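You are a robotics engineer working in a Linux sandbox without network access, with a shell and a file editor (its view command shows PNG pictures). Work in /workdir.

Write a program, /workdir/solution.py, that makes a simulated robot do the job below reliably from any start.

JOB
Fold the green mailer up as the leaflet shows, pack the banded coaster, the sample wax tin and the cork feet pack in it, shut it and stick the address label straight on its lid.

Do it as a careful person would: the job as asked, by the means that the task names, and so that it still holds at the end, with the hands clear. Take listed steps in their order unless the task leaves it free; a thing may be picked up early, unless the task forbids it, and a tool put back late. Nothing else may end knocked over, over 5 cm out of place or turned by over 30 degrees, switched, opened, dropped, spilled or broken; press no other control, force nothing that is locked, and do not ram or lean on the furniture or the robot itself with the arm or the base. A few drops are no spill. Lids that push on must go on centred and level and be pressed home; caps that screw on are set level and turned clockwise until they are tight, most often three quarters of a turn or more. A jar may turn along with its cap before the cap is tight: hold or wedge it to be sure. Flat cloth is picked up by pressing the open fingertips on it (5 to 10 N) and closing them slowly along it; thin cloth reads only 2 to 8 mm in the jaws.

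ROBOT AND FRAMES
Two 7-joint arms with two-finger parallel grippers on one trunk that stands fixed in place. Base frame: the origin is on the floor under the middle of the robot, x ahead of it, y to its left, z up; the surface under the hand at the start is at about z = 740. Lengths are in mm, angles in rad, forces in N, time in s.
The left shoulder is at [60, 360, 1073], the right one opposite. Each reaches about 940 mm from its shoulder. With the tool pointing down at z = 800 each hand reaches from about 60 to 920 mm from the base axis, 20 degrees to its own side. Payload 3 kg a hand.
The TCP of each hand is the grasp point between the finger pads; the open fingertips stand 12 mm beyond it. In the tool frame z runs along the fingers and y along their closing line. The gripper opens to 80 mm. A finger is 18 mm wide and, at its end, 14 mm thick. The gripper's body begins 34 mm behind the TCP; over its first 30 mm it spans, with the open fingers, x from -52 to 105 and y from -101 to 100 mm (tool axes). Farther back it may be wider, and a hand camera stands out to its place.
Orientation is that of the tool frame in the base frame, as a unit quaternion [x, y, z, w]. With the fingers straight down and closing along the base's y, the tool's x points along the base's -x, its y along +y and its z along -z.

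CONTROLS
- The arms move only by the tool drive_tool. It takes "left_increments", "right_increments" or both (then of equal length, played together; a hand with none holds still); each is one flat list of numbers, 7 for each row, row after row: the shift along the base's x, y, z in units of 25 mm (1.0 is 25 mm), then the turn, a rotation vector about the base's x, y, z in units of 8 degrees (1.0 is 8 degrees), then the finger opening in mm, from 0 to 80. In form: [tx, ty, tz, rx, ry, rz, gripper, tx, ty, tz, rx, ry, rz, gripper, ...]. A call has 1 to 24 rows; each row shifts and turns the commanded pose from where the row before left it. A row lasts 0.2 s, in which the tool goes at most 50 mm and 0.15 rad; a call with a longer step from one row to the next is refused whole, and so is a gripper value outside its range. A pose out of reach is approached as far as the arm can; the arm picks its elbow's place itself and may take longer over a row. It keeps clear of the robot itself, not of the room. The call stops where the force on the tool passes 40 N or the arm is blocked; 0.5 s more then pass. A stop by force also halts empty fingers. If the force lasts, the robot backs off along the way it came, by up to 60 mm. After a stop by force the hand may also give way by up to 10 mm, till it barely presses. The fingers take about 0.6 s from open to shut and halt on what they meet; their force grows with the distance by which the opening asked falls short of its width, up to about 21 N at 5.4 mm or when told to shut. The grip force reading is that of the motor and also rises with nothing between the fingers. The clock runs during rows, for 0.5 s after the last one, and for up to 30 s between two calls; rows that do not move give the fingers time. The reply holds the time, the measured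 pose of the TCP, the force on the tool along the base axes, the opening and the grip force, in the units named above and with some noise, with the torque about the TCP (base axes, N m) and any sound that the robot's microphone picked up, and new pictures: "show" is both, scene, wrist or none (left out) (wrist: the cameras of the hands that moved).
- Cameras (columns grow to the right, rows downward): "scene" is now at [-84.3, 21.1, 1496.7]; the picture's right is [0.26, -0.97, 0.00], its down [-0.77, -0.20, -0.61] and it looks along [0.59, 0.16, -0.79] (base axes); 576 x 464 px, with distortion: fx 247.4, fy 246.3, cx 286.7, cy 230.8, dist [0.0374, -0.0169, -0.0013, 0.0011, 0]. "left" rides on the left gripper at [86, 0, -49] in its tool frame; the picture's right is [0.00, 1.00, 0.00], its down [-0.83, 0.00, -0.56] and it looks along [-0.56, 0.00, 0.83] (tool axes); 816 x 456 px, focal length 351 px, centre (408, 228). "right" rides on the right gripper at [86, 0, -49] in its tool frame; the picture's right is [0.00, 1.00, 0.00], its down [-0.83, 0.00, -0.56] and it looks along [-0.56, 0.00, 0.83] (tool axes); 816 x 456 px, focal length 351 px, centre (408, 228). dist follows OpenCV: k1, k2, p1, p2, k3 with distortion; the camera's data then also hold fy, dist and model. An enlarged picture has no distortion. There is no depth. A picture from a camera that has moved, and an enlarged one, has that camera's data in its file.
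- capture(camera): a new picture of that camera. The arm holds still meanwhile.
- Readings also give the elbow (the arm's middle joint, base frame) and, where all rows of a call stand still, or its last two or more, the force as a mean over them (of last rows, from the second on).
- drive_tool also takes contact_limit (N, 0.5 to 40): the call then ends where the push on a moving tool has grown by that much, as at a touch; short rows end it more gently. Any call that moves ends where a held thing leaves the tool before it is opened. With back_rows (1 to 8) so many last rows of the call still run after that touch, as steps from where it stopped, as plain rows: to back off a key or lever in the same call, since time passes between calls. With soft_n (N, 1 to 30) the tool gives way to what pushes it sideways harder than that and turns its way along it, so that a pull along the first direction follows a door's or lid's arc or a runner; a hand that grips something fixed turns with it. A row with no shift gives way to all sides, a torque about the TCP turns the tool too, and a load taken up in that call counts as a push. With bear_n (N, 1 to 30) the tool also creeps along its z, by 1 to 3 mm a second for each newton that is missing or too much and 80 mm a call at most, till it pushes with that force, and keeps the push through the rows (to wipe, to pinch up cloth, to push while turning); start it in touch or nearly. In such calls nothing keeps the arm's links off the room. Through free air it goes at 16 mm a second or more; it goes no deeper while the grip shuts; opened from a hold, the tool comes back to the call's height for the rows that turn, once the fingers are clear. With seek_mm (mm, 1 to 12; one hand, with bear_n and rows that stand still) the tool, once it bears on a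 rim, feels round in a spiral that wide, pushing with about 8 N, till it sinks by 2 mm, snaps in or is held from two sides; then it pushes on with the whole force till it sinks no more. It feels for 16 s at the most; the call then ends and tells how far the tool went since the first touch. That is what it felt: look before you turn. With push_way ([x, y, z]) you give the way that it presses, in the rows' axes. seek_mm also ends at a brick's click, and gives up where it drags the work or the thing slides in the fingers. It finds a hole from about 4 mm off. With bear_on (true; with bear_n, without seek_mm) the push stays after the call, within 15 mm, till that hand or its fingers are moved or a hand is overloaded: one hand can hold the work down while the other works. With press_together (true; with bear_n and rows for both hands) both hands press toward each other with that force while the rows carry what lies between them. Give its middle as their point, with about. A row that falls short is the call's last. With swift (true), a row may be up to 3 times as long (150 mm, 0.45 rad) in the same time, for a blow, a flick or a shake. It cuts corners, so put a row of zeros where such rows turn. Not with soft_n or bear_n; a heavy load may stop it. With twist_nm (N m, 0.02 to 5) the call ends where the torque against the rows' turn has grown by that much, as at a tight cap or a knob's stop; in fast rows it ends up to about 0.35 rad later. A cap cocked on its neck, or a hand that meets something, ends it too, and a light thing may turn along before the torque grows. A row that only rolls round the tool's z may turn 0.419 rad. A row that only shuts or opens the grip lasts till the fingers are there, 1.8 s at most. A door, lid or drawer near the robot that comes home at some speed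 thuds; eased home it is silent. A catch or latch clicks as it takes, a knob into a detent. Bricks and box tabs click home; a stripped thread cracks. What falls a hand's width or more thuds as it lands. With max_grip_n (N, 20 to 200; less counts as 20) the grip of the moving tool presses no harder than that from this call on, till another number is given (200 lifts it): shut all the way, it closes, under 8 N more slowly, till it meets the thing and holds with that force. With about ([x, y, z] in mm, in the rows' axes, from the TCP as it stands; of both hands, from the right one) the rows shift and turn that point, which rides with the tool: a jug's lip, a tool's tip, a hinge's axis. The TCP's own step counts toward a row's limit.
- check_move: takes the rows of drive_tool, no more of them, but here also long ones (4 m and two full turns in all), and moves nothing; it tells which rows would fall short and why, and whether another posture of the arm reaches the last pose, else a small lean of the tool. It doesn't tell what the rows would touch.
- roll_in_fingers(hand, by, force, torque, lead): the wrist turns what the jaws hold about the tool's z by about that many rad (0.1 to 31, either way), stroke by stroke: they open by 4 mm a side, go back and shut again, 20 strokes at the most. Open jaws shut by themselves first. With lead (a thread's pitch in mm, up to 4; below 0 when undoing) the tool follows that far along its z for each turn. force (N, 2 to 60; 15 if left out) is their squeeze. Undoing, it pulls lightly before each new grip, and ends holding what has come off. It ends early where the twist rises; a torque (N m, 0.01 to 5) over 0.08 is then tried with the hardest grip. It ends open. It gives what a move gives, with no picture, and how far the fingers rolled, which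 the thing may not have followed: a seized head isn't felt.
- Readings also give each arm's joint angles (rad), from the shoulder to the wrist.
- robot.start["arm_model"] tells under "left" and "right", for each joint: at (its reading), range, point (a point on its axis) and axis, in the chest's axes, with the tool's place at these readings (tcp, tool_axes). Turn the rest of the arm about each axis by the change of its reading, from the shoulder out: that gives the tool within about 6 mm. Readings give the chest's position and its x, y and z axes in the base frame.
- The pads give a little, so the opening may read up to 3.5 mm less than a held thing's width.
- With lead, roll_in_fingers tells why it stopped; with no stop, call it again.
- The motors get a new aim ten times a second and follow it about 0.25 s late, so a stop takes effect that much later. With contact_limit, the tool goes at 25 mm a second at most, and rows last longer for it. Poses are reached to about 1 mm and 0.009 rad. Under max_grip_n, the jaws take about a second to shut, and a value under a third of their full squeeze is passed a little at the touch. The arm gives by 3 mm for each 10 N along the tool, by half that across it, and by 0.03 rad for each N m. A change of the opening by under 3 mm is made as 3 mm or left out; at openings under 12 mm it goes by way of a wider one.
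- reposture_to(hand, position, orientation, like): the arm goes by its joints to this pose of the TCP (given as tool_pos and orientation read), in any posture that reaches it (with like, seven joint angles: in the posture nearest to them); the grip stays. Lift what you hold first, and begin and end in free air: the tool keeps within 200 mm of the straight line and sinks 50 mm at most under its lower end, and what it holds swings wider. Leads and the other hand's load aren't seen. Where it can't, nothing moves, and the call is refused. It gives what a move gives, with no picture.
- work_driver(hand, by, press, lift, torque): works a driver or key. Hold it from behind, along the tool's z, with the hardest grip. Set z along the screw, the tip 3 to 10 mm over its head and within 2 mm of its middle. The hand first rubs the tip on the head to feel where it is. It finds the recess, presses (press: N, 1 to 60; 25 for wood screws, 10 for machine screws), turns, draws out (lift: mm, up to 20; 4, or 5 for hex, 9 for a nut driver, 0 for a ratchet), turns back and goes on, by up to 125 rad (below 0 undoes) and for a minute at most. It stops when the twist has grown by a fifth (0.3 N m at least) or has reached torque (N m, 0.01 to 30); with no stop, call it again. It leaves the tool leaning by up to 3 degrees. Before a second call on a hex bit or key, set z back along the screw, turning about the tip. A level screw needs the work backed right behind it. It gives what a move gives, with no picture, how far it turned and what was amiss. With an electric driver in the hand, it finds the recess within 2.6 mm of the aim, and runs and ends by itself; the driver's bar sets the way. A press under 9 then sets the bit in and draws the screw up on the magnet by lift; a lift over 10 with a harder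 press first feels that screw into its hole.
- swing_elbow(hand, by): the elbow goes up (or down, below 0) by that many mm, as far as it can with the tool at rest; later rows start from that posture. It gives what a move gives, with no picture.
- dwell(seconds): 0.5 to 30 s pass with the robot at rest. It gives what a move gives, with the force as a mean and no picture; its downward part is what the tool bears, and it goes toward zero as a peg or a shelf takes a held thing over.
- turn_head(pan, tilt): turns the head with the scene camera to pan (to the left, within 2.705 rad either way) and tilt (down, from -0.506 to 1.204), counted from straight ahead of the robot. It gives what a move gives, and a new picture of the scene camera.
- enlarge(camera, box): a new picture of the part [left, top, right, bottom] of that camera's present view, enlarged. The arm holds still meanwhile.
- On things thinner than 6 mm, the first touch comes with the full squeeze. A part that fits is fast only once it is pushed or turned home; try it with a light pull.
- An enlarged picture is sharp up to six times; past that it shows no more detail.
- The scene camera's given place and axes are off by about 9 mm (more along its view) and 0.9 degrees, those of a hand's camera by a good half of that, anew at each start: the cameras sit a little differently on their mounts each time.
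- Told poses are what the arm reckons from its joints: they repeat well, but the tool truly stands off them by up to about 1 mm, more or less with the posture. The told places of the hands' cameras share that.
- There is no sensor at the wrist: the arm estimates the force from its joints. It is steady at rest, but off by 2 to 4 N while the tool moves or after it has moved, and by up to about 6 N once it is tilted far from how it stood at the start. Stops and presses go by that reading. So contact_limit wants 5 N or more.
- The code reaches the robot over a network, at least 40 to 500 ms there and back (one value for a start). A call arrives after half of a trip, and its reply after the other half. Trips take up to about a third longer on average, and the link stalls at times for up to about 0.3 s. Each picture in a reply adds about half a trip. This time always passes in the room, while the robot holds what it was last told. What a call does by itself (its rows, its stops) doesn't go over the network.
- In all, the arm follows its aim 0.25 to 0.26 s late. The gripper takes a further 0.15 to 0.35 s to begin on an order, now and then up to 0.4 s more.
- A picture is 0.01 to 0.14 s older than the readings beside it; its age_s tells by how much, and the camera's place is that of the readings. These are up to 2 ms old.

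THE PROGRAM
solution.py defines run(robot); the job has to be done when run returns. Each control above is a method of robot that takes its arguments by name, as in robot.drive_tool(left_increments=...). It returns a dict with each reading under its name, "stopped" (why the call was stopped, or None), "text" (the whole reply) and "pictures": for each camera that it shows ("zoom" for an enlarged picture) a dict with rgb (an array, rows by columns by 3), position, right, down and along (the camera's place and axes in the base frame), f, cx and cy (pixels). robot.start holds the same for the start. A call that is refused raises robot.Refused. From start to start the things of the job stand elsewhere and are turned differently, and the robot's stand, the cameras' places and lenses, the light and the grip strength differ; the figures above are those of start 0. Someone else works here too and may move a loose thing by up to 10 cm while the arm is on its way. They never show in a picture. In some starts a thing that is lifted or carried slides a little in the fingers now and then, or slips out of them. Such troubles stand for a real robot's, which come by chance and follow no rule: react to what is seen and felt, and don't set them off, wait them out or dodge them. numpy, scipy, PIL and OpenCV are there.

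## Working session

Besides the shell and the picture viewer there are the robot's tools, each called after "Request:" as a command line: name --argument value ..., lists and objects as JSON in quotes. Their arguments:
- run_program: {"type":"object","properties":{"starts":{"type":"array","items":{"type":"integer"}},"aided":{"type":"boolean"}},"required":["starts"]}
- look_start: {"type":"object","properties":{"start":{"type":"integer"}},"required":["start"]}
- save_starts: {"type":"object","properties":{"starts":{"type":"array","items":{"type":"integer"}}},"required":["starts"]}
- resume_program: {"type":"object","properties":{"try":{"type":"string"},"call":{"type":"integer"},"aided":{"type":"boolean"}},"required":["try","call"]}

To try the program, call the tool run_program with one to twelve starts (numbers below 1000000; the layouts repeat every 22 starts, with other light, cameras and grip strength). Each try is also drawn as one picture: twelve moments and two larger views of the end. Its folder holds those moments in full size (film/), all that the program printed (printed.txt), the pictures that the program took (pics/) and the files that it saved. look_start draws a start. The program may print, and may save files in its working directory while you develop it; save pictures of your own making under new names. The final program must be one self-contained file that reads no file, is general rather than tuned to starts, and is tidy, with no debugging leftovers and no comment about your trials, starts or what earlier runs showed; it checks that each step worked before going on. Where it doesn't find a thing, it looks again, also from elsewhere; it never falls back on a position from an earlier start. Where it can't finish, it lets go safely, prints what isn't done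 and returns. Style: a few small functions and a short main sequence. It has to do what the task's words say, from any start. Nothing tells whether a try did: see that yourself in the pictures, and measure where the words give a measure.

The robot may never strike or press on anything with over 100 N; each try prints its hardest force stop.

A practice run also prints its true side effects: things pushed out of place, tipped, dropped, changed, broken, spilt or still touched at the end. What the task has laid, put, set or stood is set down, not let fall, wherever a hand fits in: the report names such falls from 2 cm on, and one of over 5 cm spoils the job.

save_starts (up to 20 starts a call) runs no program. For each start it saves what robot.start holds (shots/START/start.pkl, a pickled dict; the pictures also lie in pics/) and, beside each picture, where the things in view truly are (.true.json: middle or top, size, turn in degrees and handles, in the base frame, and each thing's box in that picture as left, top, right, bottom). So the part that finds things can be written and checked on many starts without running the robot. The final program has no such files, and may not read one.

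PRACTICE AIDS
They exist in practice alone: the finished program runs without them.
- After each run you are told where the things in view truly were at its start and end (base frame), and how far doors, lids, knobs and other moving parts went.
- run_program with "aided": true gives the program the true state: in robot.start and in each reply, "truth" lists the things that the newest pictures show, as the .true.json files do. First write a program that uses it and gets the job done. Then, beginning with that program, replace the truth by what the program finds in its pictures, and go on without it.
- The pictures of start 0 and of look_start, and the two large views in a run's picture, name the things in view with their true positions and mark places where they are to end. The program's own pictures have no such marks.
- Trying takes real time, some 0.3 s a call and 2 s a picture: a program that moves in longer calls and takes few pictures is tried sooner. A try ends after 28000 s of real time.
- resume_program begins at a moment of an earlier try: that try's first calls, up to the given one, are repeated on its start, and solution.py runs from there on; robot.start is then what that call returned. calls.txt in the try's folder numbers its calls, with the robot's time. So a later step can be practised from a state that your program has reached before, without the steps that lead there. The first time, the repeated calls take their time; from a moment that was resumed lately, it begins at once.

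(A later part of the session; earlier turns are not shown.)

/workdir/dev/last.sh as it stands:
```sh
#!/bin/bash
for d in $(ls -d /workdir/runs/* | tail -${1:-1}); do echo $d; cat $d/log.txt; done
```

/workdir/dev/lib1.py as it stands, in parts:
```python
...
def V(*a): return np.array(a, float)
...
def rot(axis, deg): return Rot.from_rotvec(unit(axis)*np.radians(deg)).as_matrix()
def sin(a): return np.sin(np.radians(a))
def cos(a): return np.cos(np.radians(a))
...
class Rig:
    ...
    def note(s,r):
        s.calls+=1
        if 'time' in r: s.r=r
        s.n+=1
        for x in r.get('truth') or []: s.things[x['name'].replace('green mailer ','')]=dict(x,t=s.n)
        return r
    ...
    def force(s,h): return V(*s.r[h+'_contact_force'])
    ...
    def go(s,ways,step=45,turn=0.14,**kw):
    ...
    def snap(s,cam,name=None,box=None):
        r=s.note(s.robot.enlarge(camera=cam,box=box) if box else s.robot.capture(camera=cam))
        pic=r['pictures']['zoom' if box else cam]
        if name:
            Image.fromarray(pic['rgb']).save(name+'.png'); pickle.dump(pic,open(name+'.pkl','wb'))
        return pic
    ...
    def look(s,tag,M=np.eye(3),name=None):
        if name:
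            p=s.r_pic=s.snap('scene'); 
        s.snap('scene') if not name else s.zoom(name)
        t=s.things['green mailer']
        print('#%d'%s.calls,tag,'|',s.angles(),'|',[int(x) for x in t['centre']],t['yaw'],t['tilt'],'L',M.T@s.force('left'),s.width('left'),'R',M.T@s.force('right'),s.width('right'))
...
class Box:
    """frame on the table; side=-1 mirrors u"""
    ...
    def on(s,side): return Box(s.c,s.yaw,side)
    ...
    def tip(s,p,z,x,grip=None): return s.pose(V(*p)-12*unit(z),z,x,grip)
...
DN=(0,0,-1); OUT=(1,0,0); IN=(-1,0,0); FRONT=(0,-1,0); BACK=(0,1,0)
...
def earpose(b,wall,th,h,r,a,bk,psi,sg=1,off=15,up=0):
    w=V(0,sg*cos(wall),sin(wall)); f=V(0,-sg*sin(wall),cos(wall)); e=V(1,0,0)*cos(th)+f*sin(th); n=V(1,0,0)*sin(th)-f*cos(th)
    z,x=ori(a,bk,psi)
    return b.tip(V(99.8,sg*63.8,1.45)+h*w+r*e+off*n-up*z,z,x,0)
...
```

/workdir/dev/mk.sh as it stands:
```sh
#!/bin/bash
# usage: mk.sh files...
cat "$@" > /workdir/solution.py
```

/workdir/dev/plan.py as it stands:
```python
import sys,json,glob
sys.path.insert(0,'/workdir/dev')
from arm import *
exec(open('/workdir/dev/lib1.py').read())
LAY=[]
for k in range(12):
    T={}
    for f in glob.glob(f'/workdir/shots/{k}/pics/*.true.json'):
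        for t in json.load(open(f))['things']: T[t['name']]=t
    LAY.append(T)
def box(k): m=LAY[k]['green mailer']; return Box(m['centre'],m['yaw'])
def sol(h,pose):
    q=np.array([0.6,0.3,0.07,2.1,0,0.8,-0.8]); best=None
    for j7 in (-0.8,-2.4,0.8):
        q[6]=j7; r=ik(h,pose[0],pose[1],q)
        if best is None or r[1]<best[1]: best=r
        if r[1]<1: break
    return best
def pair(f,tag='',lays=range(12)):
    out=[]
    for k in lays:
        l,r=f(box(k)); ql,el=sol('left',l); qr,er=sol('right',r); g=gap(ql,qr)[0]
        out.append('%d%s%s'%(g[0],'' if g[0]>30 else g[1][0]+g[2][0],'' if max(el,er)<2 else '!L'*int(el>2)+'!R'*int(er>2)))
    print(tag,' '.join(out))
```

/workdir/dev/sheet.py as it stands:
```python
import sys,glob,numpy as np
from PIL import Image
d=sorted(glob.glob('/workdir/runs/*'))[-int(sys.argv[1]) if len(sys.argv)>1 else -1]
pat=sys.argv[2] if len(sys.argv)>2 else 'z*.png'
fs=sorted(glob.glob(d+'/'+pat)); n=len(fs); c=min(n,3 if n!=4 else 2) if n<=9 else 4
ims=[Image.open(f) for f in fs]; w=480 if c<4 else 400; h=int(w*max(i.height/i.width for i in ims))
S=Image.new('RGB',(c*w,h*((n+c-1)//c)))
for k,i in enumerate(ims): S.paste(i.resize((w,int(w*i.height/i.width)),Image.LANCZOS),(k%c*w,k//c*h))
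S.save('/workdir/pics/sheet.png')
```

```bash
cd /workdir; cat >> dev/lib1.py <<'E'
class Rolled:
    """the box tipped about its far side crease, so that this side rises"""
    def __init__(s,b,rho): s.b=b; s.Q=rot((0,-1,0),rho); s.p=V(-103.2,0,0)
    def pose(s,p,z,x,grip=None): return s.b.pose(s.p+s.Q@(V(*p)-s.p),s.Q@V(*z),s.Q@V(*x),grip)
    def pt(s,p): return s.p+s.Q@(V(*p)-s.p)
def inner(b,C,a,w,v=0):
    """tip centre of the inner finger at C=(u,z); lean a outward"""
    z=V(-sin(a),0,-cos(a)); y=V(cos(a),0,-sin(a))
    return b.tip(V(C[0],v,C[1])+(w/2+7)*y,z,FRONT,w)
E
cat > dev/i3.py <<'E'
def main(g):
    b=Box((412,82),-99); S=1; H=-1; M=b.M; U=45; h=b.on(H)
    def st(tag,name=None): g.look(tag,M,name)
    B=lambda th,psi=60,up=0,a=15,r=46: earpose(h,72,th,38,r,a,-5,psi,1,15,up)
    g.go({H:[B(35,up=100)]}); g.go({H:[B(35)]},step=20); st('back')
    g.go({H:[B(t) for t in (60,90,120,135,149)]},step=10); st(149,'e149'); g.note(g.robot.dwell(seconds=8))
    g.go({H:[B(t) for t in (130,100,70)]+[B(70,up=100)]},step=15); st('rel')
    g.go({H:[inner(h,(260,210),20,0)]}); st('ready','ears')
    hold=lambda rho: Rolled(h,rho).pose((-U,-63.8,58.5),DN,IN,0)
    g.go({S:[hold(r) for r in (10,20,32)]},step=8); st('rolled','rolled')
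    print([ (k,M.T@(V(*g.things[k]['pivot'])-b.c)) for k in ('left outer wall','left inner wall','back wall')], M.T@(V(*g.things['left inner wall']['handles'][0])-b.c))
E
dev/mk.sh dev/lib1.py dev/i3.py; tail -2 runs/043_start1/calls.txt
```

```text
188 283.9 s drive_tool
189 283.9 s capture
```

Request:
resume_program --try "043_start1" --call 188 --aided true

```text
start 1: the program ran to its end; ended at 308 s after 16 calls; force stops 0; side effects: pk box front is still touched; picture: runs/044_start1/film.png
truly, at the start (base frame, mm): green mailer middle [410.0, 85.0, 741.0], turned -99.0 degrees; banded coaster middle [322.0, 318.0, 791.0], turned -90.0 degrees; green mailer inside top [414.0, 84.0, 743.0], turned -99.0 degrees; sample wax tin middle [341.0, 425.0, 748.0], turned -175.0 degrees; cork feet pack middle [503.0, 432.0, 748.0], turned 126.0 degrees; address label middle [426.0, -325.0, 815.0], turned -77.0 degrees; green mailer left inner wall middle [443.0, 292.0, 741.0], turned to 0.0 degrees (shut 90.0, open 0.0); green mailer left wall top middle [437.0, 257.0, 741.0], turned to 0.0 degrees (shut 90.0, open 0.0); coaster stand middle [322.0, 318.0, 748.0], turned -80.0 degrees; green mailer tuck flap middle [693.0, 40.0, 741.0], turned to -0.0 degrees (shut 90.0, open 0.0); green mailer right lid wing middle [584.0, -61.0, 741.0], turned to 0.0 degrees (shut 90.0, open 0.0); green mailer left outer wall middle [432.0, 220.0, 741.0], turned to 0.0 degrees (shut 90.0, open 0.0); green mailer lid middle [601.0, 55.0, 741.0], turned to -0.0 degrees (shut 90.0, open 0.0); green mailer left front ear middle [335.0, 227.0, 741.0], turned to -0.0 degrees (shut 90.0, open 0.0); green mailer left back ear middle [525.0, 197.0, 741.0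], turned to 0.0 degrees (shut 90.0, open 0.0); mailer leaflet middle [650.0, -335.0, 873.0], turned -94.0 degrees
truly, at the end (base frame, mm): green mailer middle [409.0, 51.0, 779.0], turned -99.0 degrees; banded coaster middle [322.0, 318.0, 791.0], turned -90.0 degrees; green mailer inside top [413.0, 50.0, 781.0], turned -99.0 degrees; sample wax tin middle [341.0, 425.0, 748.0], turned -175.0 degrees; cork feet pack middle [503.0, 432.0, 748.0], turned 126.0 degrees; address label middle [426.0, -325.0, 815.0], turned -77.0 degrees; green mailer front wall middle [344.0, 54.0, 811.0], turned to 89.8 degrees (shut 90.0, open 0.0); green mailer right front ear middle [324.0, -69.0, 781.0], turned to -0.0 degrees (shut 90.0, open 0.0); green mailer right outer wall middle [387.0, -81.0, 748.0], turned to 2.0 degrees (shut 90.0, open 0.0); green mailer left front ear middle [389.0, 146.0, 834.0], turned to 88.8 degrees (shut 90.0, open 0.0); green mailer back wall middle [483.0, 32.0, 810.0], turned to 68.0 degrees (shut 90.0, open 0.0); green mailer right wall top middle [381.0, -116.0, 742.0], turned to 7.6 degrees (shut 90.0, open 0.0); green mailer left inner wall middle [442.0, 253.0, 827.0], turned to -0.0 degrees (shut 90.0, open 0.0); green mailer right back ear middle [462.0, -92.0, 778.0], turned to 0.1 degrees (shut 90.0, open 0.0); green mailer right inner wall middle [375.0, -152.0, 741.0], turned to 3.8 degrees (shut 90.0, open 0.0); green mailer left back ear middle [472.0, 133.0, 843.0], turned to 83.2 degrees (shut 90.0, open 0.0)
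truly, parts that move: green mailer left inner wall turns from 90 (shut) to 0 (open) degrees: 0 at the start, 0 to 0 on the way, -0 at the end; green mailer left wall top turns from 90 (shut) to 0 (open) degrees: 0 at the start, 0 to 0 on the way, -0 at the end; green mailer tuck flap turns from 90 (shut) to 0 (open) degrees: -0 at the start, -0 to -0 on the way, -0 at the end; green mailer right lid wing turns from 90 (shut) to 0 (open) degrees: 0 at the start, 0 to 0 on the way, 0 at the end; green mailer left outer wall turns from 90 (shut) to 0 (open) degrees: 0 at the start, 0 to 0.5 on the way, 0.3 at the end; green mailer lid turns from 90 (shut) to 0 (open) degrees: -0 at the start, -0.2 to -0 on the way, -0.2 at the end; green mailer left front ear turns from 90 (shut) to 0 (open) degrees: -0 at the start, -0 to 149 on the way, 88.8 at the end; green mailer left back ear turns from 90 (shut) to 0 (open) degrees: 0 at the start, 0 to 141.8 on the way, 83.2 at the end
```

```bash
cd /workdir; dev/last.sh; python3 dev/sheet.py
```

```text
/workdir/runs/044_start1
#4 back | BW=68 FW=87 LBE=62 LFE=89 LLW=-2 | [412, 82, 742] -99.0 0 L [-0.5 -1.5 -0.2] 0.0 R [ 1.6 -0.   2.5] 2.5
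#7 149 | BW=69 FW=87 LBE=142 LFE=89 LLW=-2 | [412, 82, 742] -99.0 0 L [-2.1 -1.2 -0.9] 0.0 R [ 0.9  0.7 -0.1] 2.5
#10 rel | BW=67 FW=87 LBE=83 LFE=89 LLW=-2 | [412, 82, 742] -99.0 0 L [-2.4 -1.9 -1.2] 0.0 R [-0.2  1.   2.2] 2.5
#13 ready | BW=68 FW=87 LBE=83 LFE=89 | [412, 82, 742] -99.0 0 L [-0.2 -1.1  0.6] 0.0 R [0.2 0.8 1.1] 2.5
#16 rolled | BW=68 FW=90 LBE=83 LFE=89 RIW=4 ROW=2 RWT=8 | [409, 51, 779] -99.0 13 L [-1.4 -1.  -1. ] 0.0 R [-0.8 -0.4  3.7] 2.8
[('left outer wall', array([-103.2,   -0.2,    2. ])), ('left inner wall', array([-141.2,    2.9,   80. ])), ('back wall', array([31.1, 65.7, 39. ]))] [-197.9    3.1   93. ]
```

```bash
cd /workdir; sed -i 's/s.p=V(-103.2,0,0)/s.p=V(-172,0,0)/' dev/lib1.py; cat > dev/i4.py <<'E'
def main(g):
    b=Box((412,82),-99); S=1; H=-1; M=b.M; U=45; h=b.on(H)
    def st(tag,name=None): g.look(tag,M,name)
    hold=lambda rho: Rolled(h,rho).pose((-U,-63.8,58.5),DN,IN,0)
    g.go({H:[inner(h,(275,190),15,0)]})
    g.go({S:[hold(r) for r in (8,16,24)]},step=8); st('rolled','rolled')
    print(M.T@(V(*g.things['left inner wall']['handles'][0])-b.c),Rolled(h,24).pt((235,0,1.5)))
    def tip(rho,ow,d=120,a=15,w=0): return inner(h,Rolled(h,rho).pt((103.2+d*cos(ow)+9*sin(ow),0,1.5+d*sin(ow)-9*cos(ow)))[::2],a,w,-5)
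    g.go({H:[inner(h,(235,140),15,0,-5)]},step=15); st('by')
    for rho,ow in ((24,5),(22,20),(16,35),(8,50),(0,65),(0,80),(0,90)):
        g.go({H:[tip(rho,ow)],S:[hold(rho)]},step=12); st((rho,ow),'s%d'%ow if ow in (20,90) else None)
    for phi,a,w in ((25,20,40),(50,20,70),(75,20,70),(95,15,66),(115,8,58),(130,0,52)):
        C=(100-48*sin(phi)+5*cos(phi),72+48*cos(phi)+5*sin(phi))
        g.go({H:[inner(h,C,a,w,-5)]},step=10); st(phi,'p%d'%phi if phi in (75,130) else None)
    for w in (36,24,16):
        g.go({H:[h.tip((107-w/2,-5,30),DN,FRONT,w)]},step=5); st('w%d'%w)
    g.go({H:[h.tip((100,-5,30),DN,FRONT,0)]},step=5); st('shut','shut'); print(g.r['text'])
E
dev/mk.sh dev/lib1.py dev/i4.py; tail -9 runs/044_start1/calls.txt
```

```text
196 300.6 s dwell
197 303.9 s drive_tool
198 304.0 s capture
199 305.4 s drive_tool
200 305.5 s capture
201 305.7 s enlarge
202 307.8 s drive_tool
203 307.9 s capture
204 308.1 s enlarge
```

Request:
resume_program --try "044_start1" --call 199 --aided true

```text
start 1: the program ran to its end; ended at 337 s after 46 calls; force stops 5, the hardest at 50 N; side effects: pk box front is still touched; pk box left side is still touched; pk box left inner is still touched; picture: runs/045_start1/film.png
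truly, at the start (base frame, mm): green mailer middle [410.0, 85.0, 741.0], turned -99.0 degrees; banded coaster middle [322.0, 318.0, 791.0], turned -90.0 degrees; green mailer inside top [414.0, 84.0, 743.0], turned -99.0 degrees; sample wax tin middle [341.0, 425.0, 748.0], turned -175.0 degrees; cork feet pack middle [503.0, 432.0, 748.0], turned 126.0 degrees; address label middle [426.0, -325.0, 815.0], turned -77.0 degrees; green mailer left inner wall middle [443.0, 292.0, 741.0], turned to 0.0 degrees (shut 90.0, open 0.0); green mailer left wall top middle [437.0, 257.0, 741.0], turned to 0.0 degrees (shut 90.0, open 0.0); coaster stand middle [322.0, 318.0, 748.0], turned -80.0 degrees; green mailer tuck flap middle [693.0, 40.0, 741.0], turned to -0.0 degrees (shut 90.0, open 0.0); green mailer right lid wing middle [584.0, -61.0, 741.0], turned to 0.0 degrees (shut 90.0, open 0.0); green mailer left outer wall middle [432.0, 220.0, 741.0], turned to 0.0 degrees (shut 90.0, open 0.0); green mailer lid middle [601.0, 55.0, 741.0], turned to -0.0 degrees (shut 90.0, open 0.0); green mailer left front ear middle [335.0, 227.0, 741.0], turned to -0.0 degrees (shut 90.0, open 0.0); green mailer left back ear middle [525.0, 197.0, 741.0], turned to 0.0 degrees (shut 90.0, open 0.0); mailer leaflet middle [650.0, -335.0, 873.0], turned -94.0 degrees
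truly, at the end (base frame, mm): green mailer middle [416.0, 79.0, 742.0], turned -100.0 degrees; banded coaster middle [322.0, 318.0, 791.0], turned -90.0 degrees; green mailer inside top [420.0, 79.0, 743.0], turned -100.0 degrees; sample wax tin middle [341.0, 425.0, 748.0], turned -175.0 degrees; cork feet pack middle [503.0, 432.0, 748.0], turned 126.0 degrees; address label middle [426.0, -325.0, 815.0], turned -77.0 degrees; green mailer left wall top middle [434.0, 181.0, 812.0], turned to 13.8 degrees (shut 90.0, open 0.0); green mailer left inner wall middle [428.0, 150.0, 804.0], turned to 96.7 degrees (shut 90.0, open 0.0); green mailer left outer wall middle [434.0, 181.0, 775.0], turned to 89.5 degrees (shut 90.0, open 0.0); green mailer front wall middle [352.0, 91.0, 775.0], turned to 88.7 degrees (shut 90.0, open 0.0); green mailer left front ear middle [398.0, 184.0, 774.0], turned to 90.4 degrees (shut 90.0, open 0.0); green mailer left back ear middle [481.0, 169.0, 782.0], turned to 89.8 degrees (shut 90.0, open 0.0); green mailer right front ear middle [329.0, -36.0, 774.0], turned to -0.0 degrees (shut 90.0, open 0.0); green mailer left lid wing middle [545.0, 175.0, 863.0], turned to -1.4 degrees (shut 90.0, open 0.0); green mailer right outer wall middle [392.0, -56.0, 742.0], turned to 0.3 degrees (shut 90.0, open 0.0); green mailer back wall middle [490.0, 66.0, 773.0], turned to 69.7 degrees (shut 90.0, open 0.0)
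truly, parts that move: green mailer left inner wall turns from 90 (shut) to 0 (open) degrees: 0 at the start, 0 to 104.8 on the way, 96.7 at the end; green mailer left wall top turns from 90 (shut) to 0 (open) degrees: 0 at the start, 0 to 43.6 on the way, 13.8 at the end; green mailer tuck flap turns from 90 (shut) to 0 (open) degrees: -0 at the start, -0 to -0 on the way, -0 at the end; green mailer right lid wing turns from 90 (shut) to 0 (open) degrees: 0 at the start, 0 to 0.5 on the way, 0.5 at the end; green mailer left outer wall turns from 90 (shut) to 0 (open) degrees: 0 at the start, 0 to 90.8 on the way, 89.5 at the end; green mailer lid turns from 90 (shut) to 0 (open) degrees: -0 at the start, -0.2 to -0 on the way, -0.2 at the end; green mailer left front ear turns from 90 (shut) to 0 (open) degrees: -0 at the start, -0 to 104.8 on the way, 90.4 at the end; green mailer left back ear turns from 90 (shut) to 0 (open) degrees: 0 at the start, 0 to 141.8 on the way, 89.8 at the end
```

```bash
cd /workdir; dev/last.sh | cut -c1-220; python3 dev/sheet.py
```

```text
/workdir/runs/045_start1
#5 rolled | BW=68 FW=89 LBE=83 LFE=89 ROW=2 | [410, 65, 811] -99.0 24 L [-0.3 -0.9 -0.8] 0.0 R [-0.3  1.1  0.8] 2.5
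[-198.4   -0.   166. ] [199.2   0.  166.9]
#7 by | BW=68 FW=89 LBE=83 LFE=89 ROW=2 | [410, 65, 811] -99.0 24 L [-0.  -0.5 -0.1] 0.0 R [-0.1  0.8  0.8] 2.5
#9 (24, 5) | BW=68 FW=89 LBE=83 LFE=89 LIW=10 LOW=3 LWT=11 ROW=2 | [409, 62, 806] -99.0 22 L [-4.5 -1.8  3.6] 0.0 R [ 4.  -0.2 -0.6] 2.5
#12 (22, 20) | BW=68 FW=89 LBE=83 LFE=89 LIW=11 LLW=-2 LOW=14 LWT=12 ROW=2 | [410, 66, 803] -99.0 21 L [-2.7 -0.6  0.2] 0.0 R [ 3.1  0.2 -0.2] 2.5
#14 (16, 35) | BW=68 FW=89 LBE=83 LFE=89 LIW=10 LLW=-1 LOW=27 LWT=11 ROW=2 | [411, 73, 788] -99.0 15 L [-3.1 -0.6  0.9] 0.0 R [ 2.8 -0.3  0.9] 2.5
#16 (8, 50) | BW=68 FW=88 LBE=83 LFE=89 LIW=8 LLW=-1 LOW=44 LWT=9 ROW=2 | [412, 78, 764] -99.0 8 L [-1.8 -2.  -0.2] 0.0 R [-0.2 -0.1  1.1] 2.5
#18 (0, 65) | BW=68 FW=89 LBE=83 LFE=89 LIW=9 LLW=-1 LOW=56 LWT=10 | [412, 81, 742] -99.0 0 L [-2.4 -3.3  3.6] 0.0 R [1.1 0.5 1.4] 2.5
#20 (0, 80) | BW=68 FW=89 LBE=83 LFE=89 LIW=6 LLW=-1 LOW=74 LWT=7 | [412, 81, 742] -99.0 1 L [-1.6 -2.3 -0.4] 0.0 R [0.3 0.  2.3] 2.5
#23 (0, 90) | BW=68 FW=89 LBE=87 LFE=89 LIW=5 LLW=-1 LOW=84 LWT=6 | [412, 81, 742] -99.0 1 L [-1.2 -1.7  0.3] 0.0 R [ 0.9 -0.1  2.6] 2.5
#25 25 | BW=68 FW=89 LBE=92 LFE=90 LIW=13 LLW=-1 LOW=90 LWT=15 | [412, 81, 742] -99.0 0 L [-1.9 -0.7  3. ] 39.9 R [ 0.7 -0.5  2.6] 2.5
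#27 50 | BW=68 FW=89 LBE=95 LFE=90 LIW=14 LLW=-1 LOW=90 LWT=35 | [413, 81, 742] -99.0 0 L [-0.2 -0.3  2.3] 70.0 R [-0.2  0.2  1.3] 2.5
#30 75 | BW=68 FW=89 LBE=97 LFE=90 LIW=27 LLW=-1 LOW=90 LWT=44 | [413, 80, 742] -99.0 0 L [-3.1 -1.9  3.5] 69.8 R [-0.3  1.7  0.5] 2.5
#32 95 | BW=68 FW=89 LBE=95 LFE=90 LIW=59 LLW=-1 LOW=90 LWT=34 | [413, 80, 742] -99.0 0 L [-2.7 -3.5  5.7] 65.9 R [ 1.3  1.8 -0.4] 2.5
#34 115 | BW=68 FW=89 LBE=93 LFE=105 LIW=91 LLW=-1 LOW=91 LWT=17 | [413, 81, 741] -99.0 0 L [-5.4 -6.2 23.5] 57.8 R [-2.   0.8 -0.1] 2.5
NOTE 35 ['stopped in row 1 (left hand): the force on the tool passed its limit at 47 N (the readings are from after the stop); the commanded pose is now the mea']
#37 130 | BW=68 FW=89 LBE=92 LFE=90 LIW=89 LLW=-1 LOW=90 LWT=18 | [414, 81, 741] -99.0 0 L [-0.5 -0.7  4.2] 57.1 R [3.1 0.7 4.2] 2.5
NOTE 38 ['stopped in row 4 (left hand): the force on the tool passed its limit at 41 N (the readings are from after the stop); the commanded pose is now the mea']
#39 w36 | BW=68 FW=89 LBE=92 LFE=90 LIW=90 LLW=-1 LOW=90 LWT=17 | [414, 82, 742] -99.0 0 L [-0.9 -0.6  4.2] 51.0 R [1.5 0.5 2.8] 2.5
NOTE 40 ['stopped in row 4 (left hand): the force on the tool passed its limit at 49 N (the readings are from after the stop); the commanded pose is now the mea']
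#41 w24 | BW=69 FW=89 LBE=92 LFE=92 LIW=90 LLW=-1 LOW=90 LWT=17 | [415, 81, 741] -100.0 0 L [-1.9  1.4  7.8] 46.7 R [4.4 1.3 4.8] 2.5
NOTE 42 ['stopped in row 5 (left hand): the force on the tool passed its limit at 50 N (the readings are from after the stop); the commanded pose is now the mea']
#43 w16 | BW=69 FW=89 LBE=94 LFE=95 LIW=86 LLW=-1 LOW=90 LWT=20 | [416, 80, 742] -100.0 0 L [-6.6 -1.  11.6] 24.9 R [ 2.4 -0.9  0. ] 2.5
NOTE 44 ['stopped in row 4 (left hand): the force on the tool passed its limit at 50 N (the readings are from after the stop); the commanded pose is now the mea']
#46 shut | BW=70 FW=89 LBE=90 LFE=92 LIW=97 LLW=-1 LOW=90 LWT=14 | [416, 79, 742] -100.0 0 L [-2.  -3.2 18. ] 20.1 R [4.7 1.  0.9] 2.5
time: 336.4
left_tool_pos: [430.3, 171.8, 821.6]
left_orientation: [0.081, 0.996, -0.035, 0.007]
left_contact_force: [-2.8, 2.5, 18.0]
left_moment: [0.02, 0.25, -0.02]
left_grip_width: 20.1
left_grasp_force: 0.1
left_joint angles: [0.154, 0.175, 0.295, 2.695, 0.051, 0.243, 0.23]
left_elbow: [187.0, 315.9, 1370.8]
right_tool_pos: [343.4, 47.0, 797.5]
right_orientation: [-0.641, 0.767, -0.009, 0.005]
right_contact_force: [0.3, -4.8, 0.9]
right_moment: [0.24, -0.25, -0.24]
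right_grip_width: 2.5
right_grasp_force: 40.6
right_joint angles: [0.78, 0.391, 0.157, 2.395, -0.225, 0.361, -0.257]
right_elbow: [190.0, -212.8, 1334.0]
left joints allow a turn about the tool's z of: [4.712, -0.175]
chest position: [-0.3, -0.0, 1073.0]
chest axes: [[1.0, 0.0, 0.0002], [0.0, 1.0, 0.0], [-0.0002, 0.0, 1.0]]
head pan, tilt: [0.086, 0.967]
stops so far: 9, the hardest at 52 N
stopped in row 4 (left hand): the force on the tool passed its limit at 50 N (the readings are from after the stop); the commanded pose is now the measured one
```

View /workdir/pics/sheet.png

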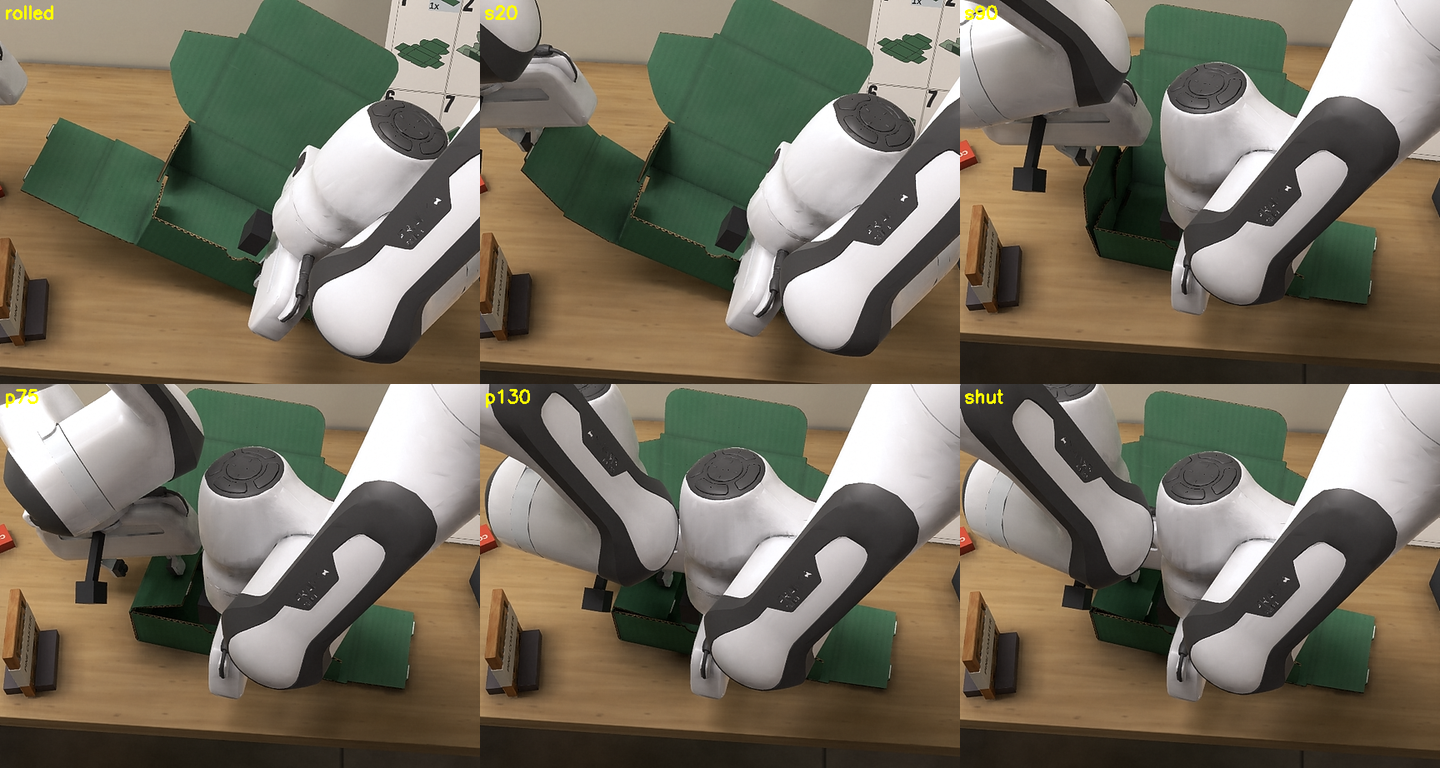

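```bash
cd /workdir; cat > /tmp/p.py <<'E'
exec(open('/workdir/dev/geo.py').read())
for U in (45,70):
  for v,z in ((150,215),(64,230)):
    pair(lambda b:(inner(b.on(-1),(55,89),20,70,-10),b.pose((U,v,z),DN,OUT)),(U,v,z))
  pair(lambda b:(inner(b.on(-1),(50,45),0,55,-10),b.pose((U,64,230),DN,OUT)),(U,'deep'))
  pair(lambda b:(inner(b.on(-1),(55,89),20,70,-10),b.pose((U,-64,58),DN,OUT)),(U,'fw'))
  pair(lambda b:(b.on(-1).pose((U,-64,58),DN,OUT),inner(b,(55,89),20,70,-10)),(U,'fw mirrored'))
E
python3 /tmp/p.py; awk '$1>=222 && $1<=236' runs/045_start1/calls.txt | tr '\n' ';'
```

```text
(45, 150, 215) 56 82 88 106 68 106 79 75 104 71 106 106
(45, 64, 230) 22bw 35 46 75 39 75 33 37 66 44 75 75
(45, 'deep') 53 53 53 38 53 35 51 47 51 53 42 45
(45, 'fw') 22wl 21wl 24wl 24ww 22wl 32 21wl 34 37 23wl 33 37
(45, 'fw mirrored') 37 37 37 22lw 29lw 21lw 36 27lw 27lw 27lw 25lw 23lw
(70, 150, 215) 71 100 102 121 81 121 97 92 116 84 121 121
(70, 64, 230) 43 59 69 93 62 96 57 56 84 64 96 96
(70, 'deep') 72 78 78 50 78 46 67 60 64 78 54 58
(70, 'fw') 46 46 49 40 46 50 45 52 59 48 50 54
(70, 'fw mirrored') 60 60 60 46 54 46 50 52 52 52 50 48
222 320.3 s enlarge;223 321.5 s drive_tool;224 321.6 s capture;225 323.1 s drive_tool;226 323.2 s capture;227 324.4 s drive_tool;228 324.5 s capture;229 324.6 s enlarge;230 327.8 s drive_tool;231 327.8 s capture;232 328.9 s drive_tool;233 329.0 s capture;234 330.0 s drive_tool;235 330.1 s capture;236 330.2 s enlarge;
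```

```bash
cd /workdir; cat > dev/i5.py <<'E'
def main(g):
    b=Box((413,81),-99); S=1; H=-1; M=b.M; U=45; h=b.on(H)
    def st(tag,name=None): g.look(tag,M,name)
    g.go({S:[(None,None,40)]}); st('open')
    g.go({S:[b.pose((60,-64,170),DN,OUT,80),b.pose((65,-40,300),DN,OUT),b.pose((65,150,300),DN,OUT)]}); st('over')
    g.go({S:[b.pose((65,150,218),DN,OUT)]},step=20); st('straddle')
    g.go({S:[b.pose((65,110,230),DN,OUT,50),b.pose((65,68,236),DN,OUT,20)]},step=10); st('pulled')
    g.go({S:[b.pose((65,62,236),DN,OUT,8)]},step=10); st('pulled','up')
    for phi,a,w in ((95,15,66),(115,8,58),(130,0,52)):
        C=(100-48*sin(phi)+5*cos(phi),72+48*cos(phi)+5*sin(phi))
        g.go({H:[inner(h,C,a,w,-8)]},step=10); st(phi,'p%d'%phi if phi in (130,) else None)
    for w in (36,24,16):
        g.go({H:[h.tip((107-w/2,-8,30),DN,FRONT,w)]},step=5); st('w%d'%w)
    g.go({H:[h.tip((100,-8,30),DN,FRONT,0)]},step=5); st('shut','shut')
    g.go({H:[(None,None,50)]}); st('open')
E
dev/mk.sh dev/lib1.py dev/i5.py
```

```text
(no output)
```

Request:
resume_program --try "045_start1" --call 227 --aided true

```text
start 1: the program ran to its end; ended at 349 s after 30 calls; force stops 0; side effects: pk box flap is still touched; pk box left inner is still touched; picture: runs/046_start1/film.png
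truly, at the start (base frame, mm): green mailer middle [410.0, 85.0, 741.0], turned -99.0 degrees; banded coaster middle [322.0, 318.0, 791.0], turned -90.0 degrees; green mailer inside top [414.0, 84.0, 743.0], turned -99.0 degrees; sample wax tin middle [341.0, 425.0, 748.0], turned -175.0 degrees; cork feet pack middle [503.0, 432.0, 748.0], turned 126.0 degrees; address label middle [426.0, -325.0, 815.0], turned -77.0 degrees; green mailer left inner wall middle [443.0, 292.0, 741.0], turned to 0.0 degrees (shut 90.0, open 0.0); green mailer left wall top middle [437.0, 257.0, 741.0], turned to 0.0 degrees (shut 90.0, open 0.0); coaster stand middle [322.0, 318.0, 748.0], turned -80.0 degrees; green mailer tuck flap middle [693.0, 40.0, 741.0], turned to -0.0 degrees (shut 90.0, open 0.0); green mailer right lid wing middle [584.0, -61.0, 741.0], turned to 0.0 degrees (shut 90.0, open 0.0); green mailer left outer wall middle [432.0, 220.0, 741.0], turned to 0.0 degrees (shut 90.0, open 0.0); green mailer lid middle [601.0, 55.0, 741.0], turned to -0.0 degrees (shut 90.0, open 0.0); green mailer left front ear middle [335.0, 227.0, 741.0], turned to -0.0 degrees (shut 90.0, open 0.0); green mailer left back ear middle [525.0, 197.0, 741.0], turned to 0.0 degrees (shut 90.0, open 0.0); mailer leaflet middle [650.0, -335.0, 873.0], turned -94.0 degrees
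truly, at the end (base frame, mm): green mailer middle [412.0, 88.0, 741.0], turned -100.0 degrees; banded coaster middle [322.0, 318.0, 791.0], turned -90.0 degrees; green mailer inside top [415.0, 87.0, 743.0], turned -100.0 degrees; sample wax tin middle [341.0, 425.0, 748.0], turned -175.0 degrees; cork feet pack middle [503.0, 432.0, 748.0], turned 126.0 degrees; address label middle [426.0, -325.0, 815.0], turned -77.0 degrees; green mailer left inner wall middle [425.0, 168.0, 786.0], turned to 102.6 degrees (shut 90.0, open 0.0); green mailer left outer wall middle [429.0, 191.0, 775.0], turned to 88.4 degrees (shut 90.0, open 0.0); green mailer left wall top middle [429.0, 189.0, 811.0], turned to 43.8 degrees (shut 90.0, open 0.0); green mailer left front ear middle [389.0, 193.0, 777.0], turned to 89.2 degrees (shut 90.0, open 0.0); green mailer left back ear middle [464.0, 181.0, 775.0], turned to 89.4 degrees (shut 90.0, open 0.0); green mailer tuck flap middle [478.0, 77.0, 963.0], turned to 0.7 degrees (shut 90.0, open 0.0); green mailer front wall middle [344.0, 99.0, 774.0], turned to 81.8 degrees (shut 90.0, open 0.0); green mailer right lid wing middle [458.0, -39.0, 872.0], turned to 0.5 degrees (shut 90.0, open 0.0); green mailer back wall middle [476.0, 77.0, 775.0], turned to 88.0 degrees (shut 90.0, open 0.0); green mailer left lid wing middle [498.0, 192.0, 872.0], turned to -1.4 degrees (shut 90.0, open 0.0)
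truly, parts that move: green mailer left inner wall turns from 90 (shut) to 0 (open) degrees: 0 at the start, 0 to 123 on the way, 102.6 at the end; green mailer left wall top turns from 90 (shut) to 0 (open) degrees: 0 at the start, 0 to 63.2 on the way, 43.8 at the end; green mailer tuck flap turns from 90 (shut) to 0 (open) degrees: -0 at the start, -0 to 0.7 on the way, 0.7 at the end; green mailer right lid wing turns from 90 (shut) to 0 (open) degrees: 0 at the start, 0 to 0.5 on the way, 0.5 at the end; green mailer left outer wall turns from 90 (shut) to 0 (open) degrees: 0 at the start, 0 to 90.4 on the way, 88.4 at the end; green mailer lid turns from 90 (shut) to 0 (open) degrees: -0 at the start, -0.2 to 2 on the way, 1.4 at the end; green mailer left front ear turns from 90 (shut) to 0 (open) degrees: -0 at the start, -0 to 97.2 on the way, 89.2 at the end; green mailer left back ear turns from 90 (shut) to 0 (open) degrees: 0 at the start, 0 to 97.2 on the way, 89.4 at the end
```

```bash
cd /workdir; dev/last.sh | cut -c1-220; python3 dev/sheet.py
```

```text
/workdir/runs/046_start1
#3 open | BW=68 FW=84 LBE=97 LFE=90 LIW=26 LLW=-1 LOW=90 LWT=44 | [413, 80, 741] -99.0 0 L [-2.  -0.7  2.8] 69.9 R [0.6 0.1 0.8] 40.5
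#5 over | BW=68 FW=81 LBE=97 LFE=91 LIW=26 LLW=-1 LOW=90 LWT=44 | [413, 79, 741] -99.0 0 L [-1.5 -2.2  3.6] 70.0 R [ 0.1 -0.4  1.7] 80.0
#7 straddle | FW=80 LBE=97 LFE=92 LIW=26 LLW=-1 LOW=90 LWT=44 | [413, 79, 741] -99.0 0 L [-1.7 -2.3  3.6] 70.0 R [-0.1 -1.3  3.8] 80.0
#9 pulled | FW=79 LBE=90 LFE=92 LIW=25 LLW=-1 LOW=90 LWT=45 L=2 | [412, 79, 741] -99.0 0 L [-1.4 -1.5  2.5] 70.0 R [0.3 3.1 2.6] 20.1
#12 pulled | FW=79 LBE=90 LFE=93 LIW=24 LLW=-1 LOW=90 LWT=45 L=2 | [412, 79, 741] -99.0 0 L [-1.5 -2.2  2.6] 70.0 R [0.4 2.  1.8] 8.2
#14 95 | FW=78 LBE=90 LFE=97 LIW=30 LLW=-1 LOW=90 LWT=63 L=1 | [410, 78, 741] -99.0 0 L [-0.2 -0.6  2.4] 66.1 R [-0.3  1.5  2.2] 8.2
#16 115 | BW=88 FW=78 LBE=90 LFE=95 LIW=64 LLW=-1 LOW=90 LWT=54 | [411, 80, 741] -99.0 0 L [-0.8 -1.5  2.1] 58.2 R [0.1 1.7 1.8] 8.2
#19 130 | BW=88 FW=78 LBE=90 LFE=92 LIW=82 LLW=-1 LOW=90 LWT=49 | [411, 84, 741] -100.0 0 L [ 0.5 -0.4  3.2] 52.2 R [-0.6  1.2  2.8] 8.2
#21 w36 | BW=88 FW=79 LBE=90 LFE=92 LIW=100 LLW=-1 LOW=90 LWT=44 | [412, 84, 741] -99.0 0 L [-2.1  1.8  9.5] 37.3 R [0.9 1.2 1.6] 8.2
#23 w24 | BW=88 FW=80 LBE=90 LFE=89 LIW=111 LLW=-1 LOW=89 LWT=44 | [412, 84, 741] -99.0 0 L [-1.  -1.1  5. ] 26.8 R [0.8 0.9 2.1] 8.2
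#25 w16 | BW=88 FW=80 LBE=90 LFE=90 LIW=116 LLW=-1 LOW=90 LWT=47 | [412, 85, 741] -99.0 0 L [-1.9 -0.4  5.1] 20.4 R [0.8 0.9 2. ] 8.2
#28 shut | BW=88 FW=82 LBE=90 LFE=90 LIW=123 LLW=-1 LOW=90 LWT=56 | [411, 81, 741] -99.0 0 L [-1.6  0.5  3.3] 8.7 R [1.  0.5 3.3] 8.2
#30 open | BW=88 FW=82 LBE=89 LFE=89 LIW=103 LLW=-1 LOW=88 LWT=44 | [412, 88, 741] -100.0 0 L [ 0.  -0.2  0.1] 49.8 R [1.  0.5 3.3] 8.2
```

```bash
cd /workdir; cat > dev/i6.py <<'E'
def main(g):
    b=Box((412,84),-99); S=1; H=-1; M=b.M; U=45; h=b.on(H)
    def st(tag,name=None): g.look(tag,M,name)
    g.go({H:[h.tip((100,-8,30),DN,FRONT,12)]},step=5); st('w12')
    for z in (27,25,23,21,19):
        g.go({H:[h.tip((100,-8,z),DN,FRONT,12)]},step=2); st(z)
        if g.force('left')[2]>15: break
    g.go({H:[(None,None,0)]}); st('shut','shut')
    g.go({H:[(None,None,50)]}); st('open')
    g.go({H:[h.tip((100,-8,90),DN,FRONT)]}); st('up')
    g.snap('left','w')
E
dev/mk.sh dev/lib1.py dev/i6.py; tail -12 runs/046_start1/calls.txt | tr '\n' ';'
```

```text
246 339.1 s enlarge;247 340.7 s drive_tool;248 340.8 s capture;249 342.5 s drive_tool;250 342.6 s capture;251 343.9 s drive_tool;252 344.0 s capture;253 346.0 s drive_tool;254 346.1 s capture;255 346.2 s enlarge;256 348.5 s drive_tool;257 348.6 s capture;
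```

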